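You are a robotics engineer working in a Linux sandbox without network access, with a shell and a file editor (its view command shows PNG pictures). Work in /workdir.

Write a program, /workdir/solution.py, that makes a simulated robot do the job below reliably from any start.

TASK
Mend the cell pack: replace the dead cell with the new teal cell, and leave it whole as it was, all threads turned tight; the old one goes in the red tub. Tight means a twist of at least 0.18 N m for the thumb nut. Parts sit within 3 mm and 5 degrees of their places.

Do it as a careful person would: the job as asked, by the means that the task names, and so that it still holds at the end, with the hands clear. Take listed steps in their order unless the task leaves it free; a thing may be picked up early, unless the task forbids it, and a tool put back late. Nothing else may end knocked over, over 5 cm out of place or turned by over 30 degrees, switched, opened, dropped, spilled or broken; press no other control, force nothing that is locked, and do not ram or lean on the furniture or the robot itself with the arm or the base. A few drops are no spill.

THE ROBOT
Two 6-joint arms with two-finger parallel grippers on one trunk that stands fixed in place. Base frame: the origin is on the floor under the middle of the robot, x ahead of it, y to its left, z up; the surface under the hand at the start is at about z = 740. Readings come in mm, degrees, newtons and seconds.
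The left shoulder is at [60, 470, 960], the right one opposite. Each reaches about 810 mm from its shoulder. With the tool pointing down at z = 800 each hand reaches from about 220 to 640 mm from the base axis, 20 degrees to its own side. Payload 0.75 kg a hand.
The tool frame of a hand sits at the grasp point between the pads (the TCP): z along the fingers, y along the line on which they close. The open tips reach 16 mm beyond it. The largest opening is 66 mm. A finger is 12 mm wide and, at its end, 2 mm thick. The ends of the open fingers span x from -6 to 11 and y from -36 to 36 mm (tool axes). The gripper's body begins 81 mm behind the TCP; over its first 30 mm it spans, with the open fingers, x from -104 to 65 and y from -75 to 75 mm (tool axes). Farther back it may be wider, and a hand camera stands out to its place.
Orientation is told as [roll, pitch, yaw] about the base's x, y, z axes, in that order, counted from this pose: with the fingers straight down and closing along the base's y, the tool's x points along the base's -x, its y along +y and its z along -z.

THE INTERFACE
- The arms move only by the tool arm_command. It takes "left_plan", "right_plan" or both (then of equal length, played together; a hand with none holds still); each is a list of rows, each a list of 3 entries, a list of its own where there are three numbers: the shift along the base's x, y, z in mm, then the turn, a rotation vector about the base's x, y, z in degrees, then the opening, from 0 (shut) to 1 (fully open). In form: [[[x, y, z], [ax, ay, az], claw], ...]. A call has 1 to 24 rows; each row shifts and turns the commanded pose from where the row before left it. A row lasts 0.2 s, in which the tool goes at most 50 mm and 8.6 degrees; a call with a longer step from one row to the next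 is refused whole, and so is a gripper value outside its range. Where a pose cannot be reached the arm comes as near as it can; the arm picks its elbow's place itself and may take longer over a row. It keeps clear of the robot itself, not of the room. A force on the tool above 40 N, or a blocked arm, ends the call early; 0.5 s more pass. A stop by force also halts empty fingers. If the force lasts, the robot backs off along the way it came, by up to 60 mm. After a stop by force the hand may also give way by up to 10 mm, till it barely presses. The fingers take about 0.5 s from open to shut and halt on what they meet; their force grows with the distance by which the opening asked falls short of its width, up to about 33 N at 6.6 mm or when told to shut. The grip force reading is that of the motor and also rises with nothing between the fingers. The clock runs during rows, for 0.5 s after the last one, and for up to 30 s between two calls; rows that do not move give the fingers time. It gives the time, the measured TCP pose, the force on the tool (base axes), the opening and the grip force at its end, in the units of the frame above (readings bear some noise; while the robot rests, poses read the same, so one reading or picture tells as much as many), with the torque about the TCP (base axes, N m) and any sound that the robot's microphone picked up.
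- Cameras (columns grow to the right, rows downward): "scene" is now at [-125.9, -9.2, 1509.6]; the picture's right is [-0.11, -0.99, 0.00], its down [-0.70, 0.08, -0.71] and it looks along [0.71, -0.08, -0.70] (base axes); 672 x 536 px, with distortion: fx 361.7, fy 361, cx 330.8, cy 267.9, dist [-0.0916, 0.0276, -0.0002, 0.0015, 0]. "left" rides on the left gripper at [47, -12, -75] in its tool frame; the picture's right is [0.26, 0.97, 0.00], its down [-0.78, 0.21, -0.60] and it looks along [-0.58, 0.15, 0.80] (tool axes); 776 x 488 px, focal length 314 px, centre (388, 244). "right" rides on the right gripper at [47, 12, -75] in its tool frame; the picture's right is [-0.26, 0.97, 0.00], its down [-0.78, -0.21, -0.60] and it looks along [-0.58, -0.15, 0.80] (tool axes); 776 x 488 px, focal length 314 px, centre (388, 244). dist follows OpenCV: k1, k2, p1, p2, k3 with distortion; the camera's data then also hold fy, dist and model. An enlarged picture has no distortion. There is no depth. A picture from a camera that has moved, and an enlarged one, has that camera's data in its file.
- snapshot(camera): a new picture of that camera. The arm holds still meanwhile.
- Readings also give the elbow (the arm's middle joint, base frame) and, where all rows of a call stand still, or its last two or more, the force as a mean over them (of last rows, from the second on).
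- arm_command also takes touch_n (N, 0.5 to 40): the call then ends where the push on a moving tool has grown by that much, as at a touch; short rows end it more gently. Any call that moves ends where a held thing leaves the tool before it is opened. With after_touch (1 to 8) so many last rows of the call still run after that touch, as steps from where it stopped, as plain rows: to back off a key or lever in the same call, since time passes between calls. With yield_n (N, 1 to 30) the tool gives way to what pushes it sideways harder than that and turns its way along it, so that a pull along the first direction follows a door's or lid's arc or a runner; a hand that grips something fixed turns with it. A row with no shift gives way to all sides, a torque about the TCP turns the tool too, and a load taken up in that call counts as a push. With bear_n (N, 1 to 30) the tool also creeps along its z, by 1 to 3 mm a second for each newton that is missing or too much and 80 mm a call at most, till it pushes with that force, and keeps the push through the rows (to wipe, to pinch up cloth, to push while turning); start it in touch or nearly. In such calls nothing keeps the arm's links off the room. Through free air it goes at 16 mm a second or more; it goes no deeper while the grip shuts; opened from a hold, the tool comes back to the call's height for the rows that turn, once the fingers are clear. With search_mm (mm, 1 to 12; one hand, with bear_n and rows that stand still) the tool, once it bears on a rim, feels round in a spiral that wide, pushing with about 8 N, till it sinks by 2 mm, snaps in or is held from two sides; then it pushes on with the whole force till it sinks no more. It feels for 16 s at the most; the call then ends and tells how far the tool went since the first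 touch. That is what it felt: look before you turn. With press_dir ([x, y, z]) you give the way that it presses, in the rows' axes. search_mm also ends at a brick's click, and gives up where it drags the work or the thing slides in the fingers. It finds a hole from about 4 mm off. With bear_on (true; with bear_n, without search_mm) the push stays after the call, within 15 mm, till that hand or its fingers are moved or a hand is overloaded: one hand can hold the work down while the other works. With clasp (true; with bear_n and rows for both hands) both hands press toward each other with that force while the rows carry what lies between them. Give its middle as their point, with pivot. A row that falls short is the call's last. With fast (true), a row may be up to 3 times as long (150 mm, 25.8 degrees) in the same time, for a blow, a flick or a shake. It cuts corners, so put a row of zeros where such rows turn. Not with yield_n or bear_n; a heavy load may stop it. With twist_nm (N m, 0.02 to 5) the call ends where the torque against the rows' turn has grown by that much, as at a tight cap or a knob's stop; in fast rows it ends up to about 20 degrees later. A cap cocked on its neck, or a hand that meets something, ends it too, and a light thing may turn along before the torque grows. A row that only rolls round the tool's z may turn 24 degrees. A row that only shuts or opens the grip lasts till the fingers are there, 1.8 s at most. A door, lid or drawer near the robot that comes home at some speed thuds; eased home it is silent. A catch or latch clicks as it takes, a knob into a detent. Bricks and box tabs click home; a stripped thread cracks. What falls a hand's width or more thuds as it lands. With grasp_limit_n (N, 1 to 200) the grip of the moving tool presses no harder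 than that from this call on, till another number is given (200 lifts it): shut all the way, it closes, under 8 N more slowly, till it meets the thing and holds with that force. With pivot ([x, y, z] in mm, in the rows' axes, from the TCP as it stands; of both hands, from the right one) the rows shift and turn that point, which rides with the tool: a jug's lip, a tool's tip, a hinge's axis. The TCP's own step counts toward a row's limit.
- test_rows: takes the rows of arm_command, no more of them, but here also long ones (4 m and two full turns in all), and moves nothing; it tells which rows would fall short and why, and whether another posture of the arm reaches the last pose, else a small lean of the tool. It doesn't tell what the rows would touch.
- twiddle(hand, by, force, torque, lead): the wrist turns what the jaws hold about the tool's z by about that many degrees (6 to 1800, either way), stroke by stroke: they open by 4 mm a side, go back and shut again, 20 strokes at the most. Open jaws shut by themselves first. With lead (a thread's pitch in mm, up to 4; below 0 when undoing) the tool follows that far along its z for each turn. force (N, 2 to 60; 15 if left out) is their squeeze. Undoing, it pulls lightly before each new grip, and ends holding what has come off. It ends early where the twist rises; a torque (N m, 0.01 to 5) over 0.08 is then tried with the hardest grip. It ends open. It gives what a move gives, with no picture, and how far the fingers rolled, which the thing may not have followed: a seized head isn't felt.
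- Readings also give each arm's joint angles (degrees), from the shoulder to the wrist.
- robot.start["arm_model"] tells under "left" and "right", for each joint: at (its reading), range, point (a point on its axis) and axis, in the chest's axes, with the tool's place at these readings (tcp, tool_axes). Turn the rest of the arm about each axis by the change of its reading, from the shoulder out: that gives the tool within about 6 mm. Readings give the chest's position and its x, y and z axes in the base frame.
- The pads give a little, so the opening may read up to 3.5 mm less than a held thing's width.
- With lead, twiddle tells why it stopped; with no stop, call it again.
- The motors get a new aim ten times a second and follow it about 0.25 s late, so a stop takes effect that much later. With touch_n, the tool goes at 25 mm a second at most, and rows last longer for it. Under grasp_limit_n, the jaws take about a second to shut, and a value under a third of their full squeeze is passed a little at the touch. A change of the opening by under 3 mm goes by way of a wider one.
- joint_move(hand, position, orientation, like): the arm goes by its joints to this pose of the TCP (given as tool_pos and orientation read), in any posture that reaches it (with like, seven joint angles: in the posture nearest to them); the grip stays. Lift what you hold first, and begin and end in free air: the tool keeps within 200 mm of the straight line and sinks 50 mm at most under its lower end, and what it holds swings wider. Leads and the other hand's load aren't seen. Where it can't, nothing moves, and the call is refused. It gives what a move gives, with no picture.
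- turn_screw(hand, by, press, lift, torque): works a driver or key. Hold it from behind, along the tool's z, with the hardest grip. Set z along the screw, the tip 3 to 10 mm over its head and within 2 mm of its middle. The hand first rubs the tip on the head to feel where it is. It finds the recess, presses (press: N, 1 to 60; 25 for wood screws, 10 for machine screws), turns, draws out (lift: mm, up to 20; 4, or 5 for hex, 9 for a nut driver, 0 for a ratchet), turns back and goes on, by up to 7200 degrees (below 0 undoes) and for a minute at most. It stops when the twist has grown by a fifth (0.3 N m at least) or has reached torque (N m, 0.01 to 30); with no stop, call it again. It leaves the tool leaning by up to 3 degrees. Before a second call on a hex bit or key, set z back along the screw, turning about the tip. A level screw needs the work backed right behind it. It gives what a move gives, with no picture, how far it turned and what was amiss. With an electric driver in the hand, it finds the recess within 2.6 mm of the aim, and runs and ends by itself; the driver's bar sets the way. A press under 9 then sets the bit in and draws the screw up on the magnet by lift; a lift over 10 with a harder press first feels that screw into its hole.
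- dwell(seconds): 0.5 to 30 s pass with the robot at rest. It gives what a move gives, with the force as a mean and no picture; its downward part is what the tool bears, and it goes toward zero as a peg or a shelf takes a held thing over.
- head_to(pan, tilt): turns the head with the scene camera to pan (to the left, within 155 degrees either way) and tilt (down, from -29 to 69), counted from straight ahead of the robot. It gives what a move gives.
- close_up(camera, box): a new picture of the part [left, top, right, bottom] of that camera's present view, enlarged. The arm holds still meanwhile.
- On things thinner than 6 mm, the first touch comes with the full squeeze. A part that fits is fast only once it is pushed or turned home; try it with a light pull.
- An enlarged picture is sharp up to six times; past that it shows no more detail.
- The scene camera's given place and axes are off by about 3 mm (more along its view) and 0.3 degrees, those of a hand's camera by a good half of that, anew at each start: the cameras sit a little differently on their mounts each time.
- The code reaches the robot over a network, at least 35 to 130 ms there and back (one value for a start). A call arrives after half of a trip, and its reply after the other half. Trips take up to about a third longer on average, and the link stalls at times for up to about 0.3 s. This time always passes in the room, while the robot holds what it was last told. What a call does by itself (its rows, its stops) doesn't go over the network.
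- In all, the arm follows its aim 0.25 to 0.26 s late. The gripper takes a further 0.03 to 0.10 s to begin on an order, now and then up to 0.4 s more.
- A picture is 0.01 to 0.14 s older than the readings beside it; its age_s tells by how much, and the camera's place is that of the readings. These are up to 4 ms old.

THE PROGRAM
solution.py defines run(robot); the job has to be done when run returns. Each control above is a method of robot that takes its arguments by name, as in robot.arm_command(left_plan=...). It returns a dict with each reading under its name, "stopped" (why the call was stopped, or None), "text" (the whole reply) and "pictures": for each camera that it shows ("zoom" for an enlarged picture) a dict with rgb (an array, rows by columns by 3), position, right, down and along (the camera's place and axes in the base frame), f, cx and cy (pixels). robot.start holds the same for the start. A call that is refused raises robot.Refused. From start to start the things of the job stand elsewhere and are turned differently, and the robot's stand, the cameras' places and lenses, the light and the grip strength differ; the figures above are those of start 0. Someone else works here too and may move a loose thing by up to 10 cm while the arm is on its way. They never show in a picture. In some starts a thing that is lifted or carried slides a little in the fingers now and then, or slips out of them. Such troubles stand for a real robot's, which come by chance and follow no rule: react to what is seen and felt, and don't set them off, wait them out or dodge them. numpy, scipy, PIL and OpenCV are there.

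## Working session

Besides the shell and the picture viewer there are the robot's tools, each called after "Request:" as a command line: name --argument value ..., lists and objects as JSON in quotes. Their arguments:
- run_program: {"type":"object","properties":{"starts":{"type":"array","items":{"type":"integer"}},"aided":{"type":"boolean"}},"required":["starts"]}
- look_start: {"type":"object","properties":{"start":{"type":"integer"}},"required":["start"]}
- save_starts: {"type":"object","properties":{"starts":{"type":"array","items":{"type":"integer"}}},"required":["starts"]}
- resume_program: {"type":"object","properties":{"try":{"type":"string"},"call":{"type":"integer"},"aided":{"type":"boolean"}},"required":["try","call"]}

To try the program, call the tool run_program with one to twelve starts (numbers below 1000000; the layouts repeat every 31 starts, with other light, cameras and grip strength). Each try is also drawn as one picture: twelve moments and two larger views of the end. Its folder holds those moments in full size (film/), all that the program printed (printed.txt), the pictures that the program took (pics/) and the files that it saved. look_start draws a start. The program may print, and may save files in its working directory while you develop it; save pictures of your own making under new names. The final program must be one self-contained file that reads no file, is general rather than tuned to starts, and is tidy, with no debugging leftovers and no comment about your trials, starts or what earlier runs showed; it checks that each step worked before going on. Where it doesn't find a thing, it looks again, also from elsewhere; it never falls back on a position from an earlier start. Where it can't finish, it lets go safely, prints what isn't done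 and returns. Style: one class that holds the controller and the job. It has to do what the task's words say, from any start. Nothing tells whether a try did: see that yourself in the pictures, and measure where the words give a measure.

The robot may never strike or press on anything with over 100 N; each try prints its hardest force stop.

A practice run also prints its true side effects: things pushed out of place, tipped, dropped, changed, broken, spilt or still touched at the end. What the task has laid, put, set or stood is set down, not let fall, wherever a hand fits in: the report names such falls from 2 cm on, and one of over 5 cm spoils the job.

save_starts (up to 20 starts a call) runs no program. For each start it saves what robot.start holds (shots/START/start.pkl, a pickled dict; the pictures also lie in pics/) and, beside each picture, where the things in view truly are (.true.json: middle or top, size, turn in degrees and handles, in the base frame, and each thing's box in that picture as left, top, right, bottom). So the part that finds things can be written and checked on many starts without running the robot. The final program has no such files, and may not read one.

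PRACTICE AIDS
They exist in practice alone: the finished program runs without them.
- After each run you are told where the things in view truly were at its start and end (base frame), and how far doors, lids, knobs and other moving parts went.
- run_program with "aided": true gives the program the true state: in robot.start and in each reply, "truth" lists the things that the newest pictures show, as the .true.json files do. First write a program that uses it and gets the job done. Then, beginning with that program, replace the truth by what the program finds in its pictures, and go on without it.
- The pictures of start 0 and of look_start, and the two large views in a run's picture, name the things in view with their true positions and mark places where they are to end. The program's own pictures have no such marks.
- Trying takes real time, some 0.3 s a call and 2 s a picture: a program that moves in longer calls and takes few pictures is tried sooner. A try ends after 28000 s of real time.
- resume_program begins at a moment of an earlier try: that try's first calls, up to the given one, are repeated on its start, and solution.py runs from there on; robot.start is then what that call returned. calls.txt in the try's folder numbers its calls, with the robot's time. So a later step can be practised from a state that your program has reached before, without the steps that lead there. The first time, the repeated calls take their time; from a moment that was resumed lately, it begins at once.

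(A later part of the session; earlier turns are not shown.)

View /workdir/runs/051_start1010/film.png

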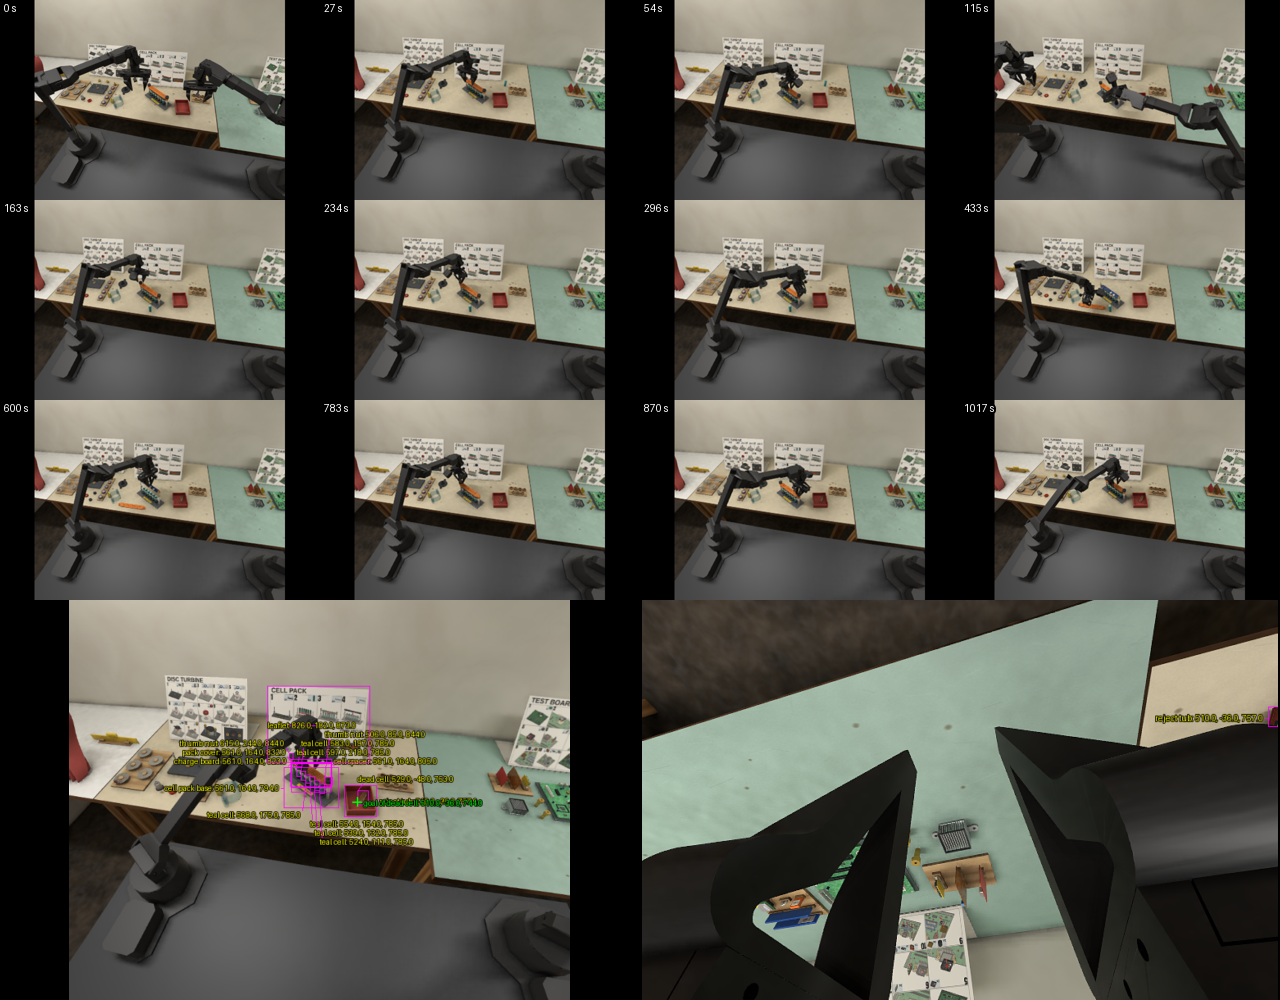

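```bash
cd /workdir && cat src/e_move.py
```

```text
    # ------------------------------------------------------------ moving

    def take(self, reading):
        """Take in the readings that a call gave back."""
        self.reading = reading
        for hand, arm in self.arms.items():
            angles = np.array(reading[hand + "_joint angles"])[JOINTS]
            tool, rates = self.chain(hand, angles)
            # The tool's pose is read more finely than the joints are.
            angles = angles + np.linalg.solve(rates.T @ rates + np.eye(6), rates.T @ gap(self.read_tool(hand), tool))
            keep = np.exp(-norm(angles - arm.angles) / 40)
            slot = self.slots[hand, "drift"]
            self.state[slot] *= keep
            self.doubt[slot] *= keep
            self.doubt[:, slot] *= keep
            self.loosen((hand, "drift"), DRIFT * np.sqrt(1 - keep ** 2))
            arm.angles = angles
        return reading

    def solve(self, hand, goal, angles=None):
        """The joint readings that put the tool truly at the goal, or None if it is out of reach."""
        arm = self.arms[hand]
        angles = arm.angles if angles is None else angles
        for _ in range(30):
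            tool, rates = self.true_tool(hand, angles)
            miss = gap(goal, tool)
            if norm(miss) < 0.02:
                within = (angles > arm.limits[:, 0] + 1).all() and (angles < arm.limits[:, 1] - 1).all()
                return angles if within else None
            step = np.linalg.solve(rates.T @ rates + 1e-3 * np.eye(6), rates.T @ miss)
            angles = angles + step * min(1, 25 / np.abs(step).max())
        return None

    def command(self, hand, aims, **options):
        """Send the motors' aims, one row each, dividing steps that are too long; whether all rows ran."""
        arm = self.arms[hand]
        longest = 3 if options.get("fast") else 1
        ends = [arm.aim]
        for aim in aims:
            step = gap(self.chain(hand, aim)[0], self.chain(hand, ends[-1])[0])
            parts = int(max(norm(step[:3]) / 45, norm(step[3:]) / 8, max(abs(aim - ends[-1])) / 8) / longest) + 1
            ends += list(np.linspace(ends[-1], aim, parts + 1)[1:])
        for first in range(1, len(ends), 24):
            rows = []
            for arm.aim in ends[first:first + 24]:
                step = gap(self.chain(hand, arm.aim)[0], arm.sent)
                shift, turn = step[:3].round(1), step[3:].round(2)
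                arm.sent[:3, :3] = pose(turn=turn)[:3, :3] @ arm.sent[:3, :3]
                arm.sent[:3, 3] += shift
                rows.append([shift.tolist(), turn.tolist(), float(arm.claw)])
            stopped = self.take(self.robot.arm_command(**{hand + "_plan": rows}, **options))["stopped"]
            if stopped:
                arm.aim = arm.angles + self.trailing(hand, arm.angles)[0]
                arm.sent = self.chain(hand, arm.aim)[0]
                arm.unsure += np.diag(np.square([0] * 6 + REBASED))
            name = self.held(hand)
            if name and (self.reading[hand + "_opening"] < 2 or "left the tool" in (stopped or "")):
                self.hand_over(name, None, [5] * 6)
                raise Mishap("the %s has slipped from the fingers" % name, name)
            if stopped and "torque grew" in stopped:
                return False
            if stopped:
                raise Mishap("the %s arm was %s" % (hand, stopped))
        return True

    def trailing(self, hand, angles):
        """By how much the joints trail their aims: the steady part, and the part that opposes their way."""
        reach = -np.degrees(self.chain(hand, angles)[1][2, 1]) / 400
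        shoulder = np.eye(6)[1]
        return self.arms[hand].offset - 1.25 * reach * shoulder, SLACK + 0.85 * reach * shoulder

    def lag(self, hand):
        arm = self.arms[hand]
        return arm.aim - self.trailing(hand, arm.angles)[0] - arm.angles

    def follow(self, hand, path, free=True, **options):
        """Lead the joints along a path, each aim ahead by what friction holds that joint back."""
        arm = self.arms[hand]
        start = before = arm.angles
        slack = self.trailing(hand, start)[1]
        lead, aims = np.clip(self.lag(hand), -slack, slack), []
        for angles in path:
            steady, slack = self.trailing(hand, angles)
            lead = np.where(np.abs(angles - before) > 0.02, slack * np.sign(angles - before), lead)
            aims.append(angles + steady + lead)
            before = angles
        done = self.command(hand, aims + aims[-1:], **options)
        if done and free:
            self.adapt(hand, self.lag(hand) - lead, np.abs(arm.angles - start) > 0.4)
        return done

    def adapt(self, hand, surplus, moved):
        """Put what the moved joints trail too much down to their offsets and to the error of the aim."""
        arm = self.arms[hand]
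        tool, rates = self.chain(hand, arm.angles)
        effects = np.c_[np.eye(6), inv(rates)[:, :3], inv(rates)[:, 3:] @ tool[:3, :3]]
        arm.unsure += np.diag([0.06] * 9 + [0.01] * 3) ** 2
        shared = arm.unsure @ effects[moved].T
        gain = shared @ inv(effects[moved] @ shared + 0.3 ** 2 * np.eye(moved.sum()))
        change = gain @ np.clip(surplus, -1.5, 1.5)[moved]
        arm.unsure -= gain @ shared.T
        arm.offset, arm.aim = arm.offset + change[:6], arm.aim - effects[:, 6:] @ change[6:]
        arm.sent = self.chain(hand, arm.aim)[0]

    def line(self, hand, goals, step):
        """The joints' path for straight moves of the tool to a goal, or through several, in steps of so many mm."""
        start, path, angles = self.where(hand), [], None
        for goal in np.reshape(goals, (-1, 4, 4)):
            way = gap(goal, start)
            for share in np.linspace(0, 1, int(max(norm(way[:3]) / step, norm(way[3:]) / min(step, 7))) + 2)[1:]:
                between = pose(turn=share * way[3:]) @ start
                between[:3, 3] = start[:3, 3] + share * way[:3]
                angles = self.solve(hand, between, angles)
                if angles is None:
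                    raise Mishap("the %s hand cannot reach its goal" % hand)
                path.append(angles)
            start = goal
        return path

    def move(self, hand, goal, step=25, **options):
        return self.follow(hand, self.line(hand, goal, step), **options)

    def settle(self, hand, goal, within=1.0, beyond=TIP, weights=np.diag([1, 1, 0.6, 0.6, 0.6, 1]), tries=10):
        """Edge the tool toward the goal till the weighted miss of a point so far beyond the TCP is small.

        A joint that breaks loose stops a little at random, so only those move that do more good than harm.
        """
        arm = self.arms[hand]
        for left in range(tries, -1, -1):
            tool, rates = self.true_tool(hand, arm.angles)
            miss = weights @ gap(goal @ pose((0, 0, beyond)), tool @ pose((0, 0, beyond)))
            if norm(miss) < within * (1.5 - 0.5 * left / tries) or not left:
                return
            if norm(self.reading[hand + "_contact_force"]) > 28:
                raise Mishap("the %s hand has met something" % hand)
            rates[:3] += np.cross(np.radians(rates[3:].T), beyond * tool[:3, 2]).T
            rates = weights @ rates
            steps = [np.linalg.solve((rates * use).T @ (rates * use) + 0.02 * np.eye(6), (rates * use).T @ miss)
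                     for use in itertools.product((1, 0), repeat=6) if any(use)]
            step = min(steps, key=lambda s: np.hypot(norm(miss - rates @ s), norm(rates * SCATTER * (s != 0))))
            steady, slack = self.trailing(hand, arm.angles)
            way = np.sign(step)
            aim = arm.angles + steady + step + way * slack
            run_up = aim - way * (np.abs(step) < 0.4) * (2 * slack + np.abs(step) + 0.6)
            start = arm.angles
            self.command(hand, [run_up] * 2 + [aim] * 2)
            self.adapt(hand, start + step - arm.angles, way != 0)

    def grip(self, hand, opening, **options):
        """Set the jaws to this opening; gives the opening that they come to."""
        arm = self.arms[hand]
        arm.claw = min(opening / SPAN, 1)
        self.command(hand, [arm.aim] * 2, **options)
        return self.reading[hand + "_opening"]

    def roll(self, hand, opening, to, rows, **options):
        """Set the jaws, then turn the last joint alone to this angle (anticlockwise from above is up)."""
        arm = self.arms[hand]
        arm.claw = opening / SPAN
        return self.command(hand, np.linspace(arm.aim, np.r_[arm.aim[:5], to * arm.sense], rows), fast=True, **options)

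    def load(self, hand):
        """The points of what a hand holds, in the tool's frame."""
        name = self.held(hand)
        return apply(inv(self.where(hand)) @ self.where(name), KINDS[name].points) if name else np.zeros((0, 3))

    def rise(self, hand):
        top = aloft(self.where(hand), self.load(hand))
        if top[2, 3] > self.where(hand)[2, 3] + 6:
            self.move(hand, top, 15)

    def travel(self, hand, goal):
        """Rise above all things and swing over to the goal, staying that high."""
        self.rise(hand)
        start, load = self.arms[hand].angles, self.load(hand)
        goal = aloft(goal, load)
        end = self.solve(hand, goal, self.posture(hand, goal)[0])
        if end is None:
            raise Mishap("the %s hand cannot reach its goal" % hand)
        path = []
        for angles in np.linspace(start, end, int(np.abs((end - start) / (4, 4, 5, 7, 7, 7)).max()) + 3)[1:]:
            higher = self.solve(hand, aloft(self.true_tool(hand, angles)[0], load), angles)
            path.append(angles if higher is None else higher)
        self.follow(hand, path)

    def make_way(self, busy=None):
        """Park the hands, but for the busy one, beside their shoulders."""
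        for hand, arm in self.arms.items():
            goal = tool_at(arm.shoulder + (200, 90 * np.sign(arm.shoulder[1]), 110), 0)
            if hand != busy and norm(gap(goal, self.where(hand))) > 30:
                self.travel(hand, goal)
```

```bash
cd /workdir && cat src/h_job.py
```

```text
    # ------------------------------------------------------------ the job's steps

    def survey(self):
        """Find the things of the job and map the table."""
        self.note("pack", None, pose(), [1] * 6)
        self.note("good cells", "pack", pose((0, 0, 13)), [0.01] * 6, row_shape(SOCKETS))
        for name, place in self.places.items():
            self.note(name, "pack", place, [0.01] * 6)
        for name in ("pack", "tub", "new cell"):
            self.find(name)
        self.map_table()
        self.main = min(HANDS, key=lambda hand: self.reach(self.where("pack")[:3, 3], hand))

    def inspect_pack(self):
        """Look at the pack from several sides, which calibrates the arm, and pick out the dead cell."""
        evidence = [[] for _ in SOCKETS]
        for x, turn in ((0, 0), (50, 80), (0, 20), (-50, -80)):
            view = self.look_at(self.main, apply(self.where("pack"), (x, 0, 80)), turn)
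            self.see_fingers(view)
            if not self.see(view, "pack"):
                self.confirm(view, "pack")
            self.map_hidden(view)
            evidence = [old + new for old, new in zip(evidence, self.tealness(view))]
        scores = [np.median(values) if len(values) > 8 else np.inf for values in evidence]
        dead = SOCKETS[int(np.argmin(scores))]
        if min(scores) > np.median(scores) - 0.25:
            raise Mishap("no cell looks dead")
        self.places["dead cell"] = self.places["new cell"] = pose((dead, 0, 13))
        self.note("dead cell", "pack", self.places["dead cell"], [0.01] * 6)
        self.things["good cells"].solids = row_shape(x for x in SOCKETS if x != dead)
        self.remember_home()

    def remember_home(self):
        """Keep a copy of the pack's pose in the filter, where it gains from all later calibration."""
        self.home = self.things["pack"].pose
        self.forget("home", [0] * 6)
        home, pack = self.slots["home"], self.slots["pack"]
        self.state[home] = self.state[pack]
        self.doubt[home] = self.doubt[pack]
        self.doubt[:, home] = self.doubt[:, pack]

    def shift_pack(self, place, near_enough=18):
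        """Slide the whole pack, held by its cover, to this place; a second move makes up for the drag."""
        def miss():
            ends = [(x, 0, 0) for x in POSTS]
            return norm(apply(place, ends) - apply(on_table(self.where("pack")), ends), axis=1).max()

        hand, place, others = self.main, on_table(place), self.obstacles("pack")
        if miss() < near_enough:
            return
        self.seize(hand, "pack", min(grips("pack"), key=lambda grip: sum(
            self.strain(hand, "pack", stop, grip, others) for stop in (self.where("pack"), place))))
        goal = raised(self.where(hand), 3)
        for _ in range(2):
            hold = inv(self.where("pack")) @ self.where(hand)
            goal = place @ inv(on_table(self.where("pack"))) @ goal
            self.move(hand, goal, 5, free=False)
            self.note("pack", None, self.where(hand) @ inv(hold), [1] * 6)
            self.check_grip(self.look(hand), "pack")
            if not near_enough / 3 < miss() < 25:
                break
        self.relax(hand)
        self.note("pack", None, on_table(self.where("pack")), [3, 3, 0.01, 0.01, 0.01, 2])
        self.grip(hand, 52)
        self.rise(hand)
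        self.confirm(self.look(hand), "pack")
        if miss() > 22:
            raise Mishap("the pack does not slide to its place")

    def bring_pack_near(self):
        self.reserved = {}
        self.shift_pack(self.best_for_pack())
        for name in ("cover", "board"):
            place = self.best_spot(self.main, name, grips(name)[0])[1]
            self.reserved.update({} if place is None else {name: place})

    def make_handy(self, name):
        """Have a loose part upright on the table, where the main hand can take it from straight above."""
        def onward(hand, hold):
            return 0 if tilt(self.where(name)) > 120 else self.best_spot(hand, name, hold)[0]

        for _ in range(4):
            for hand in filter(self.held, HANDS):
                self.lay_aside(hand)
            level = tilt(self.where(name)) < 10 and self.where(name)[2, 3] < TABLE + 20
            if level and self.best_grip(self.main, name, grips(name))[0] < 10:
                return
            self.fetch(name, range(0, 64, 3), onward)
        raise Mishap("the %s is still hard to get at" % name)

    def calibrate(self, hand):
        for name, turn in (("tub", 0), ("tub", 60), ("pack", 0)):
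            view = self.look_at(hand, self.where(name)[:3, 3], turn)
            self.see_fingers(view)
            if not sum(self.see(view, other) for other in ("tub", "pack")):
                raise Mishap("the %s is not where it was" % name, name)

    def unscrew(self, name):
        """Undo a nut and lift it off its stud, watching that the pack stays behind."""
        def stud():
            return apply(self.where("pack"), self.places[name][:3, 3])

        hand = self.main
        height = self.reach_for_nut(name)
        for count in range(max(round((THREAD + 0.9 - height) / STROKE), 2)):
            self.stroke(hand, name, min(height + STROKE * count, THREAD - 1), 1)
        self.confirm(self.zoom(stud(), 400), "pack")
        low, before = self.where(hand), stud()
        self.move(hand, raised(low, 10), 2.5, free=False)
        self.loosen("pack", [2, 2, 0, 0, 0, 1])
        stays = self.see(self.zoom(stud(), 400), "pack") and norm(stud() - before) < 1.5
        if not stays or self.where(hand)[2, 3] < low[2, 3] + 4:
            self.move(hand, raised(low, -3), 2.5, free=False)
            raise Mishap("the %s is still on its thread" % name)
        self.note(name, hand, inv(grips(name)[0]), [1] * 6)
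        self.rise(hand)
        self.roll(hand, 0, 0, 12)
        self.check_grip(self.look(hand), name)

    def reach_for_nut(self, name):
        """Bring the open jaws above a nut on its stud; gives how far it is above its place."""
        if self.reach(self.where(name)[:3, 3]) > HANDY + 35:
            self.shift_pack(self.best_for_pack())
        self.loosen(name, [0.3, 0.3, 2, 0, 0, 0])
        self.hover(self.main, name, self.best_grip(self.main, name, grips(name))[1])
        self.relax(self.main)
        return self.off_place(name)[2]

    def take_off(self, name):
        """Take a part off the pack and lay it on the table."""
        if self.things[name].on == "pack" and name in NUTS:
            self.unscrew(name)
        elif self.things[name].on == "pack":
            self.pick(self.main, name, self.best_grip(self.main, name, grips(name))[1])
        self.make_handy(name)

    def discard_cell(self):
        """Draw the dead cell out and lay it in the tub."""
        name = "dead cell"
        if name not in self.things:
            return
        if self.things[name].on == "pack":
            self.pick(self.main, name, self.best_grip(self.main, name, grips(name, step=180))[1])
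        elif self.things[name].on is None:
            self.fetch(name, (0, 30, 60, 90, -90), lambda *_: 0)
        hand = self.things[name].on
        for _ in range(2):
            self.confirm(self.zoom(self.where("tub")[:3, 3], 330), "tub")
            place = self.best_in_tub(hand, name)
            if place is None:
                raise RuntimeError("the tub is out of reach")
            self.travel(hand, self.bringing(hand, self.where("tub") @ place))
        self.put_down(hand, self.where("tub") @ place)
        self.find(name)
        if name in self.things:
            raise Mishap("the dead cell has missed the tub")

    def put_on(self, name):
        """Fetch a part from the table and fit it to the pack."""
        hand, place = self.main, self.places[name]
        is_round = KINDS[name].step < 180
        if self.is_seated(name):
            return
        hold = inv(self.where(name)) @ self.where(hand)
        if self.things[name].on != "pack" and not (self.held(hand) and tilt(hold) > 165 and off_middle(hold) < 20):
            self.make_handy(name)
        if not self.held(hand):
            then = None if is_round else self.where("pack") @ place
            self.pick(hand, name, self.best_grip(hand, name, grips(name), then)[1])
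        if is_round:
            hold, others = inv(self.where(name)) @ self.where(hand), self.obstacles("pack")
            yaws = np.array([0, 180]) + 90 * (name in NUTS) - heading(-hold[:3, 0])
            place = min((place @ yawed(yaw) for yaw in yaws),
                        key=lambda turned: self.strain(hand, name, self.where("pack") @ turned, hold, others))
        self.seat(hand, place, (SPACER_TOP if name == "new cell" else STUD_TOP) - place[2, 3])

    def tighten(self, name):
        """Run a nut down till it stiffens; a fresh grip must then soon meet the full twist."""
        hand, arm = self.main, self.arms[self.main]
        for twist in (0.15, TIGHT, TIGHT, TIGHT):
            height = self.reach_for_nut(name)
            strokes = 0
            while self.stroke(hand, name, max(height - STROKE * strokes - 1, 0), -1, twist_nm=twist):
                strokes += 1
                if strokes > 12:
                    raise Mishap("the %s does not take its thread" % name)
            firm = twist == TIGHT and strokes == 0 and arm.angles[5] * arm.sense > 100
            self.grip(hand, 44)
            self.rise(hand)
            self.note(name, "pack", self.places[name], [0.5, 0.5, 1.5, 0.5, 0.5, 0.5])
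            self.confirm(self.look(hand), name)
            if firm and self.off_place(name)[2] < 2:
                return
        raise Mishap("the %s does not get tight" % name)

    def put_pack_back(self):
        self.shift_pack(self.home @ nudge(self.state[self.slots["home"]]), 5)

    def persist(self, step, *arguments, mishap=None):
        """Carry out a step, trying again after a mishap."""
        for _ in range(8):
            try:
                if mishap:
                    self.recover(mishap)
                return step(*arguments)
            except Mishap as trouble:
                mishap = trouble
                print("%s; trying again" % mishap)
        raise RuntimeError(str(mishap))

    def recover(self, mishap):
        for hand, arm in self.arms.items():
            if not self.held(hand) and arm.claw == 0:
                self.grip(hand, self.reading[hand + "_opening"] + 17)
            self.rise(hand)
        if mishap.lost:
            self.find(mishap.lost)

    def steps(self):
        return [("find the things", self.survey),
                ("pick out the dead cell", self.inspect_pack),
                ("bring the pack within reach", self.bring_pack_near),
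                ("bring the new cell within reach", self.make_handy, "new cell"),
                *[("take off the " + name, self.take_off, name) for name in NUTS + ("cover", "board")],
                ("put the dead cell in the tub", self.discard_cell),
                *[("fit the " + name, self.put_on, name) for name in ("new cell", "board", "cover")],
                *[(verb + name, step, name) for name in NUTS
                  for verb, step in (("fit the ", self.put_on), ("tighten the ", self.tighten))],
                ("put the pack back", self.put_pack_back),
                ("clear the hands", self.clear_hands)]

    def clear_hands(self):
        for hand in filter(self.held, HANDS):
            self.lay_aside(hand)
        self.make_way()

    def give_up(self):
        """Lay down what is held: on free table if that can be done, else gently on what is right below."""
            self.persist(self.clear_hands, mishap=Mishap("the job is broken off"))
        for hand in filter(self.held, HANDS):
            drop = apply(self.where(hand), self.load(hand))[:, 2].min() - TABLE
            with contextlib.suppress(Mishap):
                self.move(hand, raised(self.where(hand), -drop), 4, free=False, touch_n=8)
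            with contextlib.suppress(Mishap):
                self.grip(hand, SPAN)
                self.rise(hand)

    def mend(self):
        """Do the job; if a step fails for good, tell what is left undone."""
        steps = self.steps()
        try:
            while steps:
                self.persist(*steps[0][1:])
                steps.pop(0)
            print("The pack is mended.")
        except Exception as reason:
            print("Stopped: %s. Not done: %s." % (reason, "; ".join(step[0] for step in steps)))
            self.give_up()


def run(robot):
    Mender(robot).mend()
```

```bash
cd /workdir && cat src/f_plan.py src/g_handle.py
```

```text
    # ------------------------------------------------------------ planning

    def reach(self, points, hand=None):
        """How far points lie from a shoulder, seen from above."""
        return norm(points[..., :2] - self.arms[hand or self.main].shoulder[:2], axis=-1)

    def posture(self, hand, tool):
        """Roughly the joint angles for a pose, with the elbow up, and how far the wrist is from the shoulder."""
        wrist = apply(tool, (0, 0, -WRIST)) - self.arms[hand].shoulder
        rise = np.degrees(np.arcsin(wrist[2] / norm(wrist)))
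        bend = np.degrees(np.arccos(min(norm(wrist) / 606, 0.99)))
        forearm = (yawed(heading(wrist)) @ pose(turn=(0, bend - rise, 0)))[:3, :3]
        (across_x, across_y, ahead), (_, _, aside), (_, _, up) = forearm.T @ tool[:3, :3]
        hand_joints = np.degrees([np.arctan2(-aside, -up), np.arccos(ahead), np.arctan2(-across_y, -across_x)])
        angles = np.r_[-heading(wrist), 79 - rise - bend, 11 + 2 * bend, hand_joints]
        angles[[0, 3, 5]] *= self.arms[hand].sense
        return angles, norm(wrist)

    def obstacles(self, *ignored):
        """The points of the known things on the table, but for these and what is on them."""
        points = [apply(self.where(name), cloud(thing.solids)) for name, thing in self.things.items()
                  if name not in ignored and thing.on not in ignored + HANDS]
        return cKDTree(np.concatenate(points + [np.zeros((1, 3))]))

    def strain(self, hand, name, place, hold, obstacles, short=2.5, gape=WIDE):
        """How awkward it is to grip or release a thing at a place and to rise from there; inf if it can't be.

        The table may stop the fingertips so far short of their goal.
        """
        tool, cost = place @ hold, 0
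        for stop in (tool, aloft(tool, apply(inv(hold), KINDS[name].points[::7]))):
            angles, stretch = self.posture(hand, stop)
            if stretch > STRETCH or not 11 < angles[4] < 115 or abs(angles[3]) > 100 or abs(angles[5]) > 162:
                return np.inf
            if angles[1] > 60 and self.solve(hand, raised(stop, -6), angles) is None:
                return np.inf
            cost += excess(angles[1], 60, 7) + excess(-angles[4], -22, 8)
            cost += excess(stretch, 545, 40) + excess(-angles[4], -40, 25) + (angles[3] / 60) ** 2
        fingers, palm = fingers_at(tool, KINDS[name].girth + gape), apply(tool, PALM)
        if fingers[:, 2].min() < TABLE - short or palm[:, 2].min() < TABLE + 22:
            return np.inf
        points = np.r_[fingers, palm]
        known, vague = (tree.query(points, distance_upper_bound=25)[0].min() for tree in (obstacles, self.clutter))
        cost += (angles[5] / 160) ** 2 + excess(-known, -25, 10) + excess(-vague, -25, 20)
        return cost if known > 3.5 else np.inf

    def best_grip(self, hand, name, holds, then=None):
        """The easiest of these ways to grip a thing, with its cost; `then` is its next place, on the pack."""
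        obstacles, later = self.obstacles(name, self.things[name].on or name), self.obstacles(name, "pack")
        here = self.where(name)
        here = raised(here, max(TABLE - apply(here, KINDS[name].points)[:, 2].min(), 0))
        options = [(off_middle(hold) / 40 + (0 if then is None else self.strain(hand, name, then, hold, later)), hold)
                   for hold in holds]
        return cheapest(options, lambda hold: self.strain(hand, name, here, hold, obstacles, 3, NARROW))

    def room(self, name):
        """A function that tells how far points are from all but the table that is free for this thing."""
        free = self.ground.reshape(MAP_SHAPE) & (morph(self.unseen.reshape(MAP_SHAPE), cv2.MORPH_OPEN, 2) == 0)
        free = np.pad(free[1:-1, 1:-1], 1)

        def squares(points):
            index = np.clip(((points - MAP[0])[..., :2] / MAP_STEP).round(), 0, np.array(MAP_SHAPE) - 1)
            return index[..., 0].astype(int), index[..., 1].astype(int)

        kept = [apply(place, KINDS[other].points) for other, place in self.reserved.items() if other != name]
        free[squares(np.concatenate(kept + [self.obstacles(name).data]))] = False
        distance = MAP_STEP * cv2.distanceTransform(free.astype(np.uint8), cv2.DIST_L2, 5)
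        return lambda points: distance[squares(points)]

    def best_spot(self, hand, name, hold):
        """The best free place on the table for a thing that is held so, with its cost."""
        room, obstacles, options = self.room(name), self.obstacles(name), []
        grid = np.mgrid[200:800:15, -800:800:15, TABLE:TABLE + 1].reshape(3, -1).T
        grid = grid[(room(grid) > 20) & (self.reach(grid) > 300)]
        costs = (excess(np.abs(self.reach(grid) - 440), 50, 40) + 10 * (self.reach(grid) > HANDY + 25)
                 + norm(grid - self.where("pack")[:3, 3], axis=1) / 400)
        wanted = 70 if "cell" in name else 40
        for yaw in range(0, 360, 15):
            margins = room(grid[:, None] + apply(yawed(yaw), cloud(KINDS[name].solids, 12))).min(1)
            options += [(cost + excess(-margin, -wanted, 0.375 * wanted), (yaw, point))
                        for cost, margin, point in zip(costs, margins, grid) if margin > 12]

        def extra(option):
            place = yawed(*option)
            tips = apply(place @ hold, np.array(on_fingers(np.array([0, 5, TIP]), KINDS[name].girth + WIDE)))
            if room(tips).min() <= 4:
                return np.inf
            facing = yawed(heading(option[1] - self.arms[self.main].shoulder), option[1]) if name in ROUND else place
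            fetching = min(self.strain(self.main, name, facing, grip, obstacles) for grip in grips(name, step=180))
            return self.strain(hand, name, place, hold, obstacles, 8) + fetching

        cost, option = cheapest(options, extra)
        return cost, option and yawed(*option)

    def best_in_tub(self, hand, name):
        """The pose, in the tub's frame, in which the held cell touches the floor and lies flattest."""
        tub, hold, options = self.where("tub"), inv(self.where(name)) @ self.where(hand), []
        bearing = heading(tub[:3, 3] - self.arms[hand].shoulder)
        for turn, lean in itertools.product(range(-40, 41, 10), range(0, 76, 3)):
            lying = inv(tub) @ tool_at((0, 0, 0), bearing + turn, lean) @ inv(hold)
            along = yawed(heading(lying[:3, 2]))[:3, 0]
            lying[:2, 3] = -30 * along[:2]
            lying = raised(lying, 4 - apply(lying, KINDS[name].points)[:, 2].min())
            fall = apply(lying, (0, 0, 32.5))[2] - 13
            for x, y in itertools.product(range(-24, 25, 8), repeat=2):
                margin = ((58, 48) - np.abs((x, y)) - 35 * np.abs(along[:2]) - 9 * np.abs(along[1::-1])).min()
                if margin > 3:
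                    options.append((excess(fall, 8, 6) + excess(-margin, -12, 7), pose((x, y, 0)) @ lying))
        obstacles = self.obstacles(name)
        return cheapest(options, lambda place: self.strain(hand, name, tub @ place, hold, obstacles))[1]

    def best_for_pack(self):
        """The nearest place for the pack at which both nuts are handy, with free table all the way there."""
        here, room, options = self.where("pack"), self.room("pack"), []
        plate = cloud([block("plate", 116, 40, 0, 0)], 12)
        shifts = np.mgrid[-180:181:10, -180:181:10, :1].reshape(3, -1).T
        for turn in range(-40, 41, 10):
            far = self.reach(shifts[:, None] + apply(here @ yawed(turn), [(x, 0, 0) for x in POSTS])).max(1)
            margins = [room(share * shifts[:, None] + apply(here @ yawed(share * turn), plate)).min(1)
                       for share in (0, 0.25, 0.5, 0.75, 1)]
            costs = (excess(far, HANDY - 10, 25) + norm(shifts, axis=1) / 80 + abs(turn) / 40
                     + excess(-margins[-1], -25, 15) + 1.5 * (shifts.any(1) | bool(turn)))
            passable = np.min(margins, 0) >= np.minimum(margins[0], 12)
            options += [(cost, (turn, shift)) for cost, shift in zip(costs[passable], shifts[passable])]
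        turn, shift = min(options, key=lambda pair: pair[0])[1]
        return pose(shift) @ here @ yawed(turn)

    # ------------------------------------------------------------ handling

    def look_at(self, hand, point, turn=0):
        """A picture of a point from a hand above it, or as near as the hand comes, turned by so much."""
        self.make_way(hand)
        shoulder = self.arms[hand].shoulder
        yaw = heading(point - shoulder) + turn
        spot = apply(yawed(yaw, point), (-55, 0, 0))
        spot = shoulder + (spot - shoulder) * min(1, HANDY / self.reach(spot, hand))
        short = norm((point - spot)[:2]) - 55
        self.travel(hand, tool_at((*spot[:2], CEILING + 35), heading(point - spot), min(short / 8, 25)))
        if not self.held(hand) and self.arms[hand].claw < 1:
            self.grip(hand, SPAN)
        return self.look(hand)

    def bringing(self, hand, place):
        """The tool's pose that brings the held thing to this place."""
        return place @ inv(self.where(self.held(hand))) @ self.where(hand)

    def hover(self, hand, name, hold):
        """Bring the open jaws above a thing, and see that it lies still."""
        if hold is None:
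            raise Mishap("the %s cannot be gripped where it is" % name, name)
        self.make_way(hand)
        self.grip(hand, KINDS[name].girth + (19 if "cell" in name and self.things[name].on else WIDE))
        self.travel(hand, self.where(name) @ hold)
        if self.where(hand)[2, 3] > (self.where(name) @ hold)[2, 3] + 55:
            self.confirm(self.look(hand), self.things[name].on or name)
            self.move(hand, raised(self.where(name) @ hold, 35), 20)
        if all(self.confirm(self.look(hand), name) > 2.5 for _ in range(4)):
            raise Mishap("the %s does not lie still" % name, name)

    def descend(self, hand, goal):
        way = gap(goal, self.where(hand))
        if norm(way[:2]) > 6:
            self.move(hand, raised(goal, -way[2]), 8)
        if way[2] < -6:
            self.move(hand, raised(goal, 1), 8)
        self.settle(hand, goal, 1.2)

    def seize(self, hand, name, hold):
        """Close the jaws on a thing, with the tool at this pose in its frame."""
        self.hover(hand, name, hold)
        goal, girth, loose = self.where(name) @ hold, KINDS[name].girth, self.things[name].on is None
        if loose and self.obstacles(name).query(fingers_at(goal, girth + WIDE))[0].min() < 6:
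            self.grip(hand, girth + NARROW)
        if loose and name == "board":
            # The board is so thin that the fingertips have to rest on the table.
            self.descend(hand, raised(goal, 4))
            self.move(hand, raised(goal, -1.5), 2, free=False)
            self.relax(hand)
        else:
            self.descend(hand, goal)
        if abs(self.grip(hand, 0) - girth) > 3.5:
            raise Mishap("the jaws have missed the %s" % name, name)
        if loose:
            view = self.look(hand)
            if not self.check_grip(view, name):
                raise Mishap("the %s has moved before the jaws shut" % name, name)
            if name == "new cell" and tilt(self.where(name)) > 45:
                self.check_poles(view, name)

    def pick(self, hand, name, hold):
        """Take a thing from the table, or draw it straight up off the pack."""
        self.seize(hand, name, hold)
        guided = self.things[name].on == "pack"
        self.hand_over(name, hand, [1] * 6)
        if guided:
            self.move(hand, raised(self.where(hand), 58 if "cell" in name else 36), 4, free=False)
        self.rise(hand)
        self.check_grip(self.look(hand), name)

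    def fetch(self, name, leans, onward):
        """Pick a loose thing up in the easiest way; onward(hand, hold) gives the cost of what is to follow."""
        def plan(hands):
            options = []
            for hand, lean in itertools.product(hands, leans):
                cost, hold = self.best_grip(hand, name, any_grips(name, lean))
                if hold is not None:
                    options.append((cost + abs(lean) / 40 + 2 * (hand != self.main), (hand, hold)))
            return cheapest(options, lambda option: onward(*option))[1] or (self.main, None)

        view = self.look_at(self.main, self.where(name)[:3, 3])
        if not (name in LONG and self.see(view, name, 0.8, NUDGED)):
            self.confirm(view, name)
        hand, hold = plan(HANDS)
        if hand != self.main:
            self.calibrate(hand)
            hand, hold = plan([hand])
        if hold is None:
            self.make_room(self.main, name)
        self.pick(hand, name, hold)

    def make_room(self, hand, name):
        """Lay aside a loose part that crowds this one, or else sweep this one clear of the pack."""
        own = cKDTree(apply(self.where(name), KINDS[name].points))
        for other in LONG + ROUND:
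            loose = other != name and other in self.things and self.things[other].on is None
            if loose and own.query(apply(self.where(other), KINDS[other].points))[0].min() < 55:
                hold = self.best_grip(hand, other, any_grips(other, 0))[1]
                if hold is not None:
                    self.reserved[name] = self.where(other)
                    self.pick(hand, other, hold)
                    self.lay_aside(hand)
                    return
        self.sweep_clear(hand, name)

    def sweep_clear(self, hand, name):
        """Sweep a part away from the pack: the shut fingertips push it, or ride on it and drag it."""
        pack, girth, obstacles = self.where("pack"), KINDS[name].girth, self.obstacles(name)
        x, y, _ = apply(inv(pack), self.where(name)[:3, 3])
        outward = pack @ yawed(90 * np.sign(y), (x, 0, 0))
        first = max(abs(y) - girth / 2 - 8, 27)
        stops = [outward @ pose((out, 0, np.interp(out, (42, 50), (8, -1)))) for out in np.arange(first, 75, 3)
                 if self.ground[np.argmin(norm(MAP - apply(outward, (out + 20, 0, 0)), axis=1))]]
        if not stops or abs(x) > 180:
            return
        holds = [pose(turn=(0, lean, 0)) @ tool_at((0, 0, 0), yaw) @ pose((-PAD, 0, -TIP))
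                 for lean in (10, 20, 30) for yaw in range(0, 360, 30)]
        hold = cheapest([(0, hold) for hold in holds],
                        lambda hold: self.strain(hand, name, raised(stops[0], 10), hold, obstacles, gape=-girth))[1]
        if hold is not None:
            self.grip(hand, 0)
            self.travel(hand, stops[0] @ hold)
            self.descend(hand, raised(stops[0] @ hold, 16))
            self.move(hand, [stop @ hold for stop in stops], 4, free=False)
            self.rise(hand)

    def turn_over(self, hand):
        """Pass the board, held face down, to the other hand, which rolls it over by its end and gives it back."""
        name, helper = "board", HANDS[hand == "left"]
        obstacles = self.obstacles(name)
        bearing = heading(self.arms[helper].shoulder - self.arms[hand].shoulder)
        slope = yawed(bearing, (430, 0, CEILING + 80)) @ pose(turn=(0, -45, 0))
        hold = inv(self.where(name)) @ self.where(hand)
        place = min((slope @ yawed(turn) @ FACE_DOWN for turn in (0, 180)), key=lambda option: (
            self.strain(hand, name, option, hold, obstacles) + (inv(slope) @ option @ hold)[0, 3] / 10))
        self.travel(hand, place @ hold)
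        self.check_grip(self.look(hand), name)
        self.move(hand, self.bringing(hand, place))
        end = inv(place) @ slope @ tool_at((82, 0, 8), 180, 90)
        end = min((end @ yawed(turn) @ pose((-PAD, 0, 0)) for turn in (-90, 90)),
                  key=lambda option: abs(self.posture(helper, place @ option)[0][5]))
        self.grip(helper, 50)
        self.travel(helper, place @ end @ pose((0, 0, -80)))
        self.take_over(helper, name, end, 6)
        angle = self.arms[helper].angles[5] * self.arms[helper].sense
        self.roll(helper, 0, angle - 180 * np.sign(angle), 24)
        for distance in (55, 45):
            hold = min(grips(name), key=lambda grip: norm(gap(self.where(name) @ grip, self.where(hand))[3:]))
            self.move(hand, self.where(name) @ hold @ pose((0, 0, -distance)))
            self.check_grip(self.look(hand), name)
        self.take_over(hand, name, hold, KINDS[name].girth)
        self.make_way(hand)

    def take_over(self, hand, name, hold, width):
        """Grip a thing, where it is so wide, in the other hand, which then lets go and backs off."""
        other = self.things[name].on
        self.move(hand, self.where(name) @ hold, 8)
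        self.settle(hand, self.where(name) @ hold, 1.5)
        if abs(self.grip(hand, 0) - width) > 4:
            raise Mishap("the jaws have missed the %s" % name)
        self.hand_over(name, hand, [6, 6, 6, 4, 4, 4])
        self.grip(other, SPAN)
        self.move(other, self.where(other) @ pose((0, 0, -65)), 10)

    def let_go(self, hand, onto):
        """Open the jaws and draw them up off the thing."""
        self.relax(hand)
        self.hand_over(self.held(hand), onto, [1] * 6)
        self.grip(hand, self.reading[hand + "_opening"] + 17)
        self.move(hand, raised(self.where(hand), 35), 8)

    def put_down(self, hand, place):
        """Lower the held thing, from above its place, till it rests there, and let go."""
        self.move(hand, raised(self.bringing(hand, place), 25), 20)
        self.check_grip(self.look(hand), self.held(hand))
        goal = self.bringing(hand, place)
        self.move(hand, raised(goal, 8), 6)
        self.settle(hand, raised(goal, 8), 3)
        self.move(hand, raised(goal, -3), 2.5, free=False)
        self.let_go(hand, None)

    def lay_aside(self, hand):
        """Set the held thing down, right side up, on a free part of the table."""
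        name = self.held(hand)
        if name == "board" and tilt(inv(self.where(name)) @ self.where(hand)) < 60:
            self.turn_over(hand)
        place = self.best_spot(hand, name, inv(self.where(name)) @ self.where(hand))[1]
        if place is None:
            raise RuntimeError("there is no room for the %s" % name)
        self.travel(hand, self.bringing(hand, place))
        self.put_down(hand, place)
        self.note(name, None, on_table(self.where(name)), [1, 1, 0.1, 0.1, 0.1, 1])
        self.confirm(self.look(hand), name)

    def rub(self, hand, goal, radius):
        """Lead the tool round the goal in a widening spiral, and back to it."""
        spiral = [pose(yawed(50 * i)[:3, 0] * radius * (i + 8) / 28) @ goal for i in range(21)]
        path = [self.solve(hand, stop) for stop in spiral + [goal]]
        self.follow(hand, [angles for angles in path if angles is not None], free=False)

    def dip(self, hand, goal, beyond, half_length):
        """Pass downward through the goal by the shoulder alone, so that no other joint slips astray."""
        def shouldered(angles, drop):
            return angles + np.eye(6)[1] * drop / -way[2]

        angles = self.line(hand, goal, 25)[-1]
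        way = np.radians(np.cross(self.true_tool(hand, angles)[1][3:, 1],
                                  apply(goal, (0, 0, beyond)) - self.arms[hand].shoulder))
        weights = np.diag([1, 1, 0.22, 0.3, 0.3, np.radians(half_length)])
        weights[:2, 2] = -way[:2] / way[2]
        self.settle(hand, self.true_tool(hand, shouldered(angles, -4))[0], 0.55, beyond, weights)
        angles = self.arms[hand].angles
        drop = self.where(hand)[2, 3] - goal[2, 3] + 7
        self.follow(hand, np.linspace(angles, shouldered(angles, drop), 8)[1:], free=False)

    def seat(self, hand, place, entry):
        """Fit the held part to its place on the pack; so far above that place it meets its guide."""
        def goal(height):
            return self.bringing(hand, self.where("pack") @ raised(place, height))

        def height():
            return self.off_place(name)[2]

        name = self.held(hand)
        half_length = KINDS[name].points[:, 0].max()
        # From right above, a long part would hide the pack from the hand's camera.
        self.travel(hand, goal(entry) @ pose((0, -45 * (half_length > 50), 0)))
        self.confirm(self.look(hand), "pack")
        self.travel(hand, goal(entry))
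        for _ in range(6):
            self.move(hand, goal(entry + 6), 10)
            view = self.look(hand)
            self.check_grip(view, name)
            self.see(view, "pack")
            self.dip(hand, goal(entry), self.load(hand)[:, 2].max(), half_length)
            if height() > entry - 3.5:
                self.rub(hand, goal(entry - 4), 5)
            if height() < entry - 3.5:
                break
        else:
            raise Mishap("the %s does not find its seat" % name)
        if name not in NUTS:
            self.move(hand, goal(-4), 3, free=False)
            if height() > 2:
                self.rub(hand, goal(-6), 3)
        self.let_go(hand, "pack")
        self.note(name, "pack", raised(place, max(height(), 0)), [0.6, 0.6, 1.5, 0.6, 0.6, 0.6])
        self.confirm(self.look(hand), name)
        if not self.is_seated(name):
            raise Mishap("the %s has not gone home" % name)

    def is_seated(self, name):
        return self.things[name].on == "pack" and norm(self.off_place(name)[:3]) < (8.5 if name in NUTS else 2.5)

    def stroke(self, hand, name, height, way, **options):
        """Swing the open jaws back, shut them on a nut so far above its place and turn it by nearly a turn.

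        Way 1 undoes the nut and -1 does it up. Gives whether the stroke ran to its end.
        """
        arm, over = self.arms[hand], self.places[name][:3, 3] + (0, 0, 21 + height)
        drawn_aside = norm((self.where(hand)[:3, 3] - apply(self.where("pack"), over))[:2]) > 3.2
        self.roll(hand, 40, -164 * way, 16)
        if drawn_aside:
            self.confirm(self.zoom(self.where(hand)[:3, 3], 400), "pack")
        goal = self.where("pack") @ tool_at(over, heading(-(inv(self.where("pack")) @ self.where(hand))[:3, 0]))
        if norm(gap(goal, self.where(hand)) * (1, 1, 0.7, 0.6, 0.6, 0)) > 2.4:
            self.descend(hand, goal)
            self.relax(hand)
        else:
            self.command(hand, [arm.aim + 0.6 * (self.line(hand, goal, 25)[-1] - arm.angles)])
        done = self.roll(hand, 0, 164 * way, 24, **options)
        if abs(self.reading[hand + "_opening"] - KINDS[name].girth) > 3.5:
            raise Mishap("the jaws have missed the %s" % name)
        return done

    def relax(self, hand):
        """Take the lead against friction out of the aims: rolling would shake the arm toward it."""
        arm = self.arms[hand]
        self.command(hand, [arm.angles + self.trailing(hand, arm.angles)[0]])
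```

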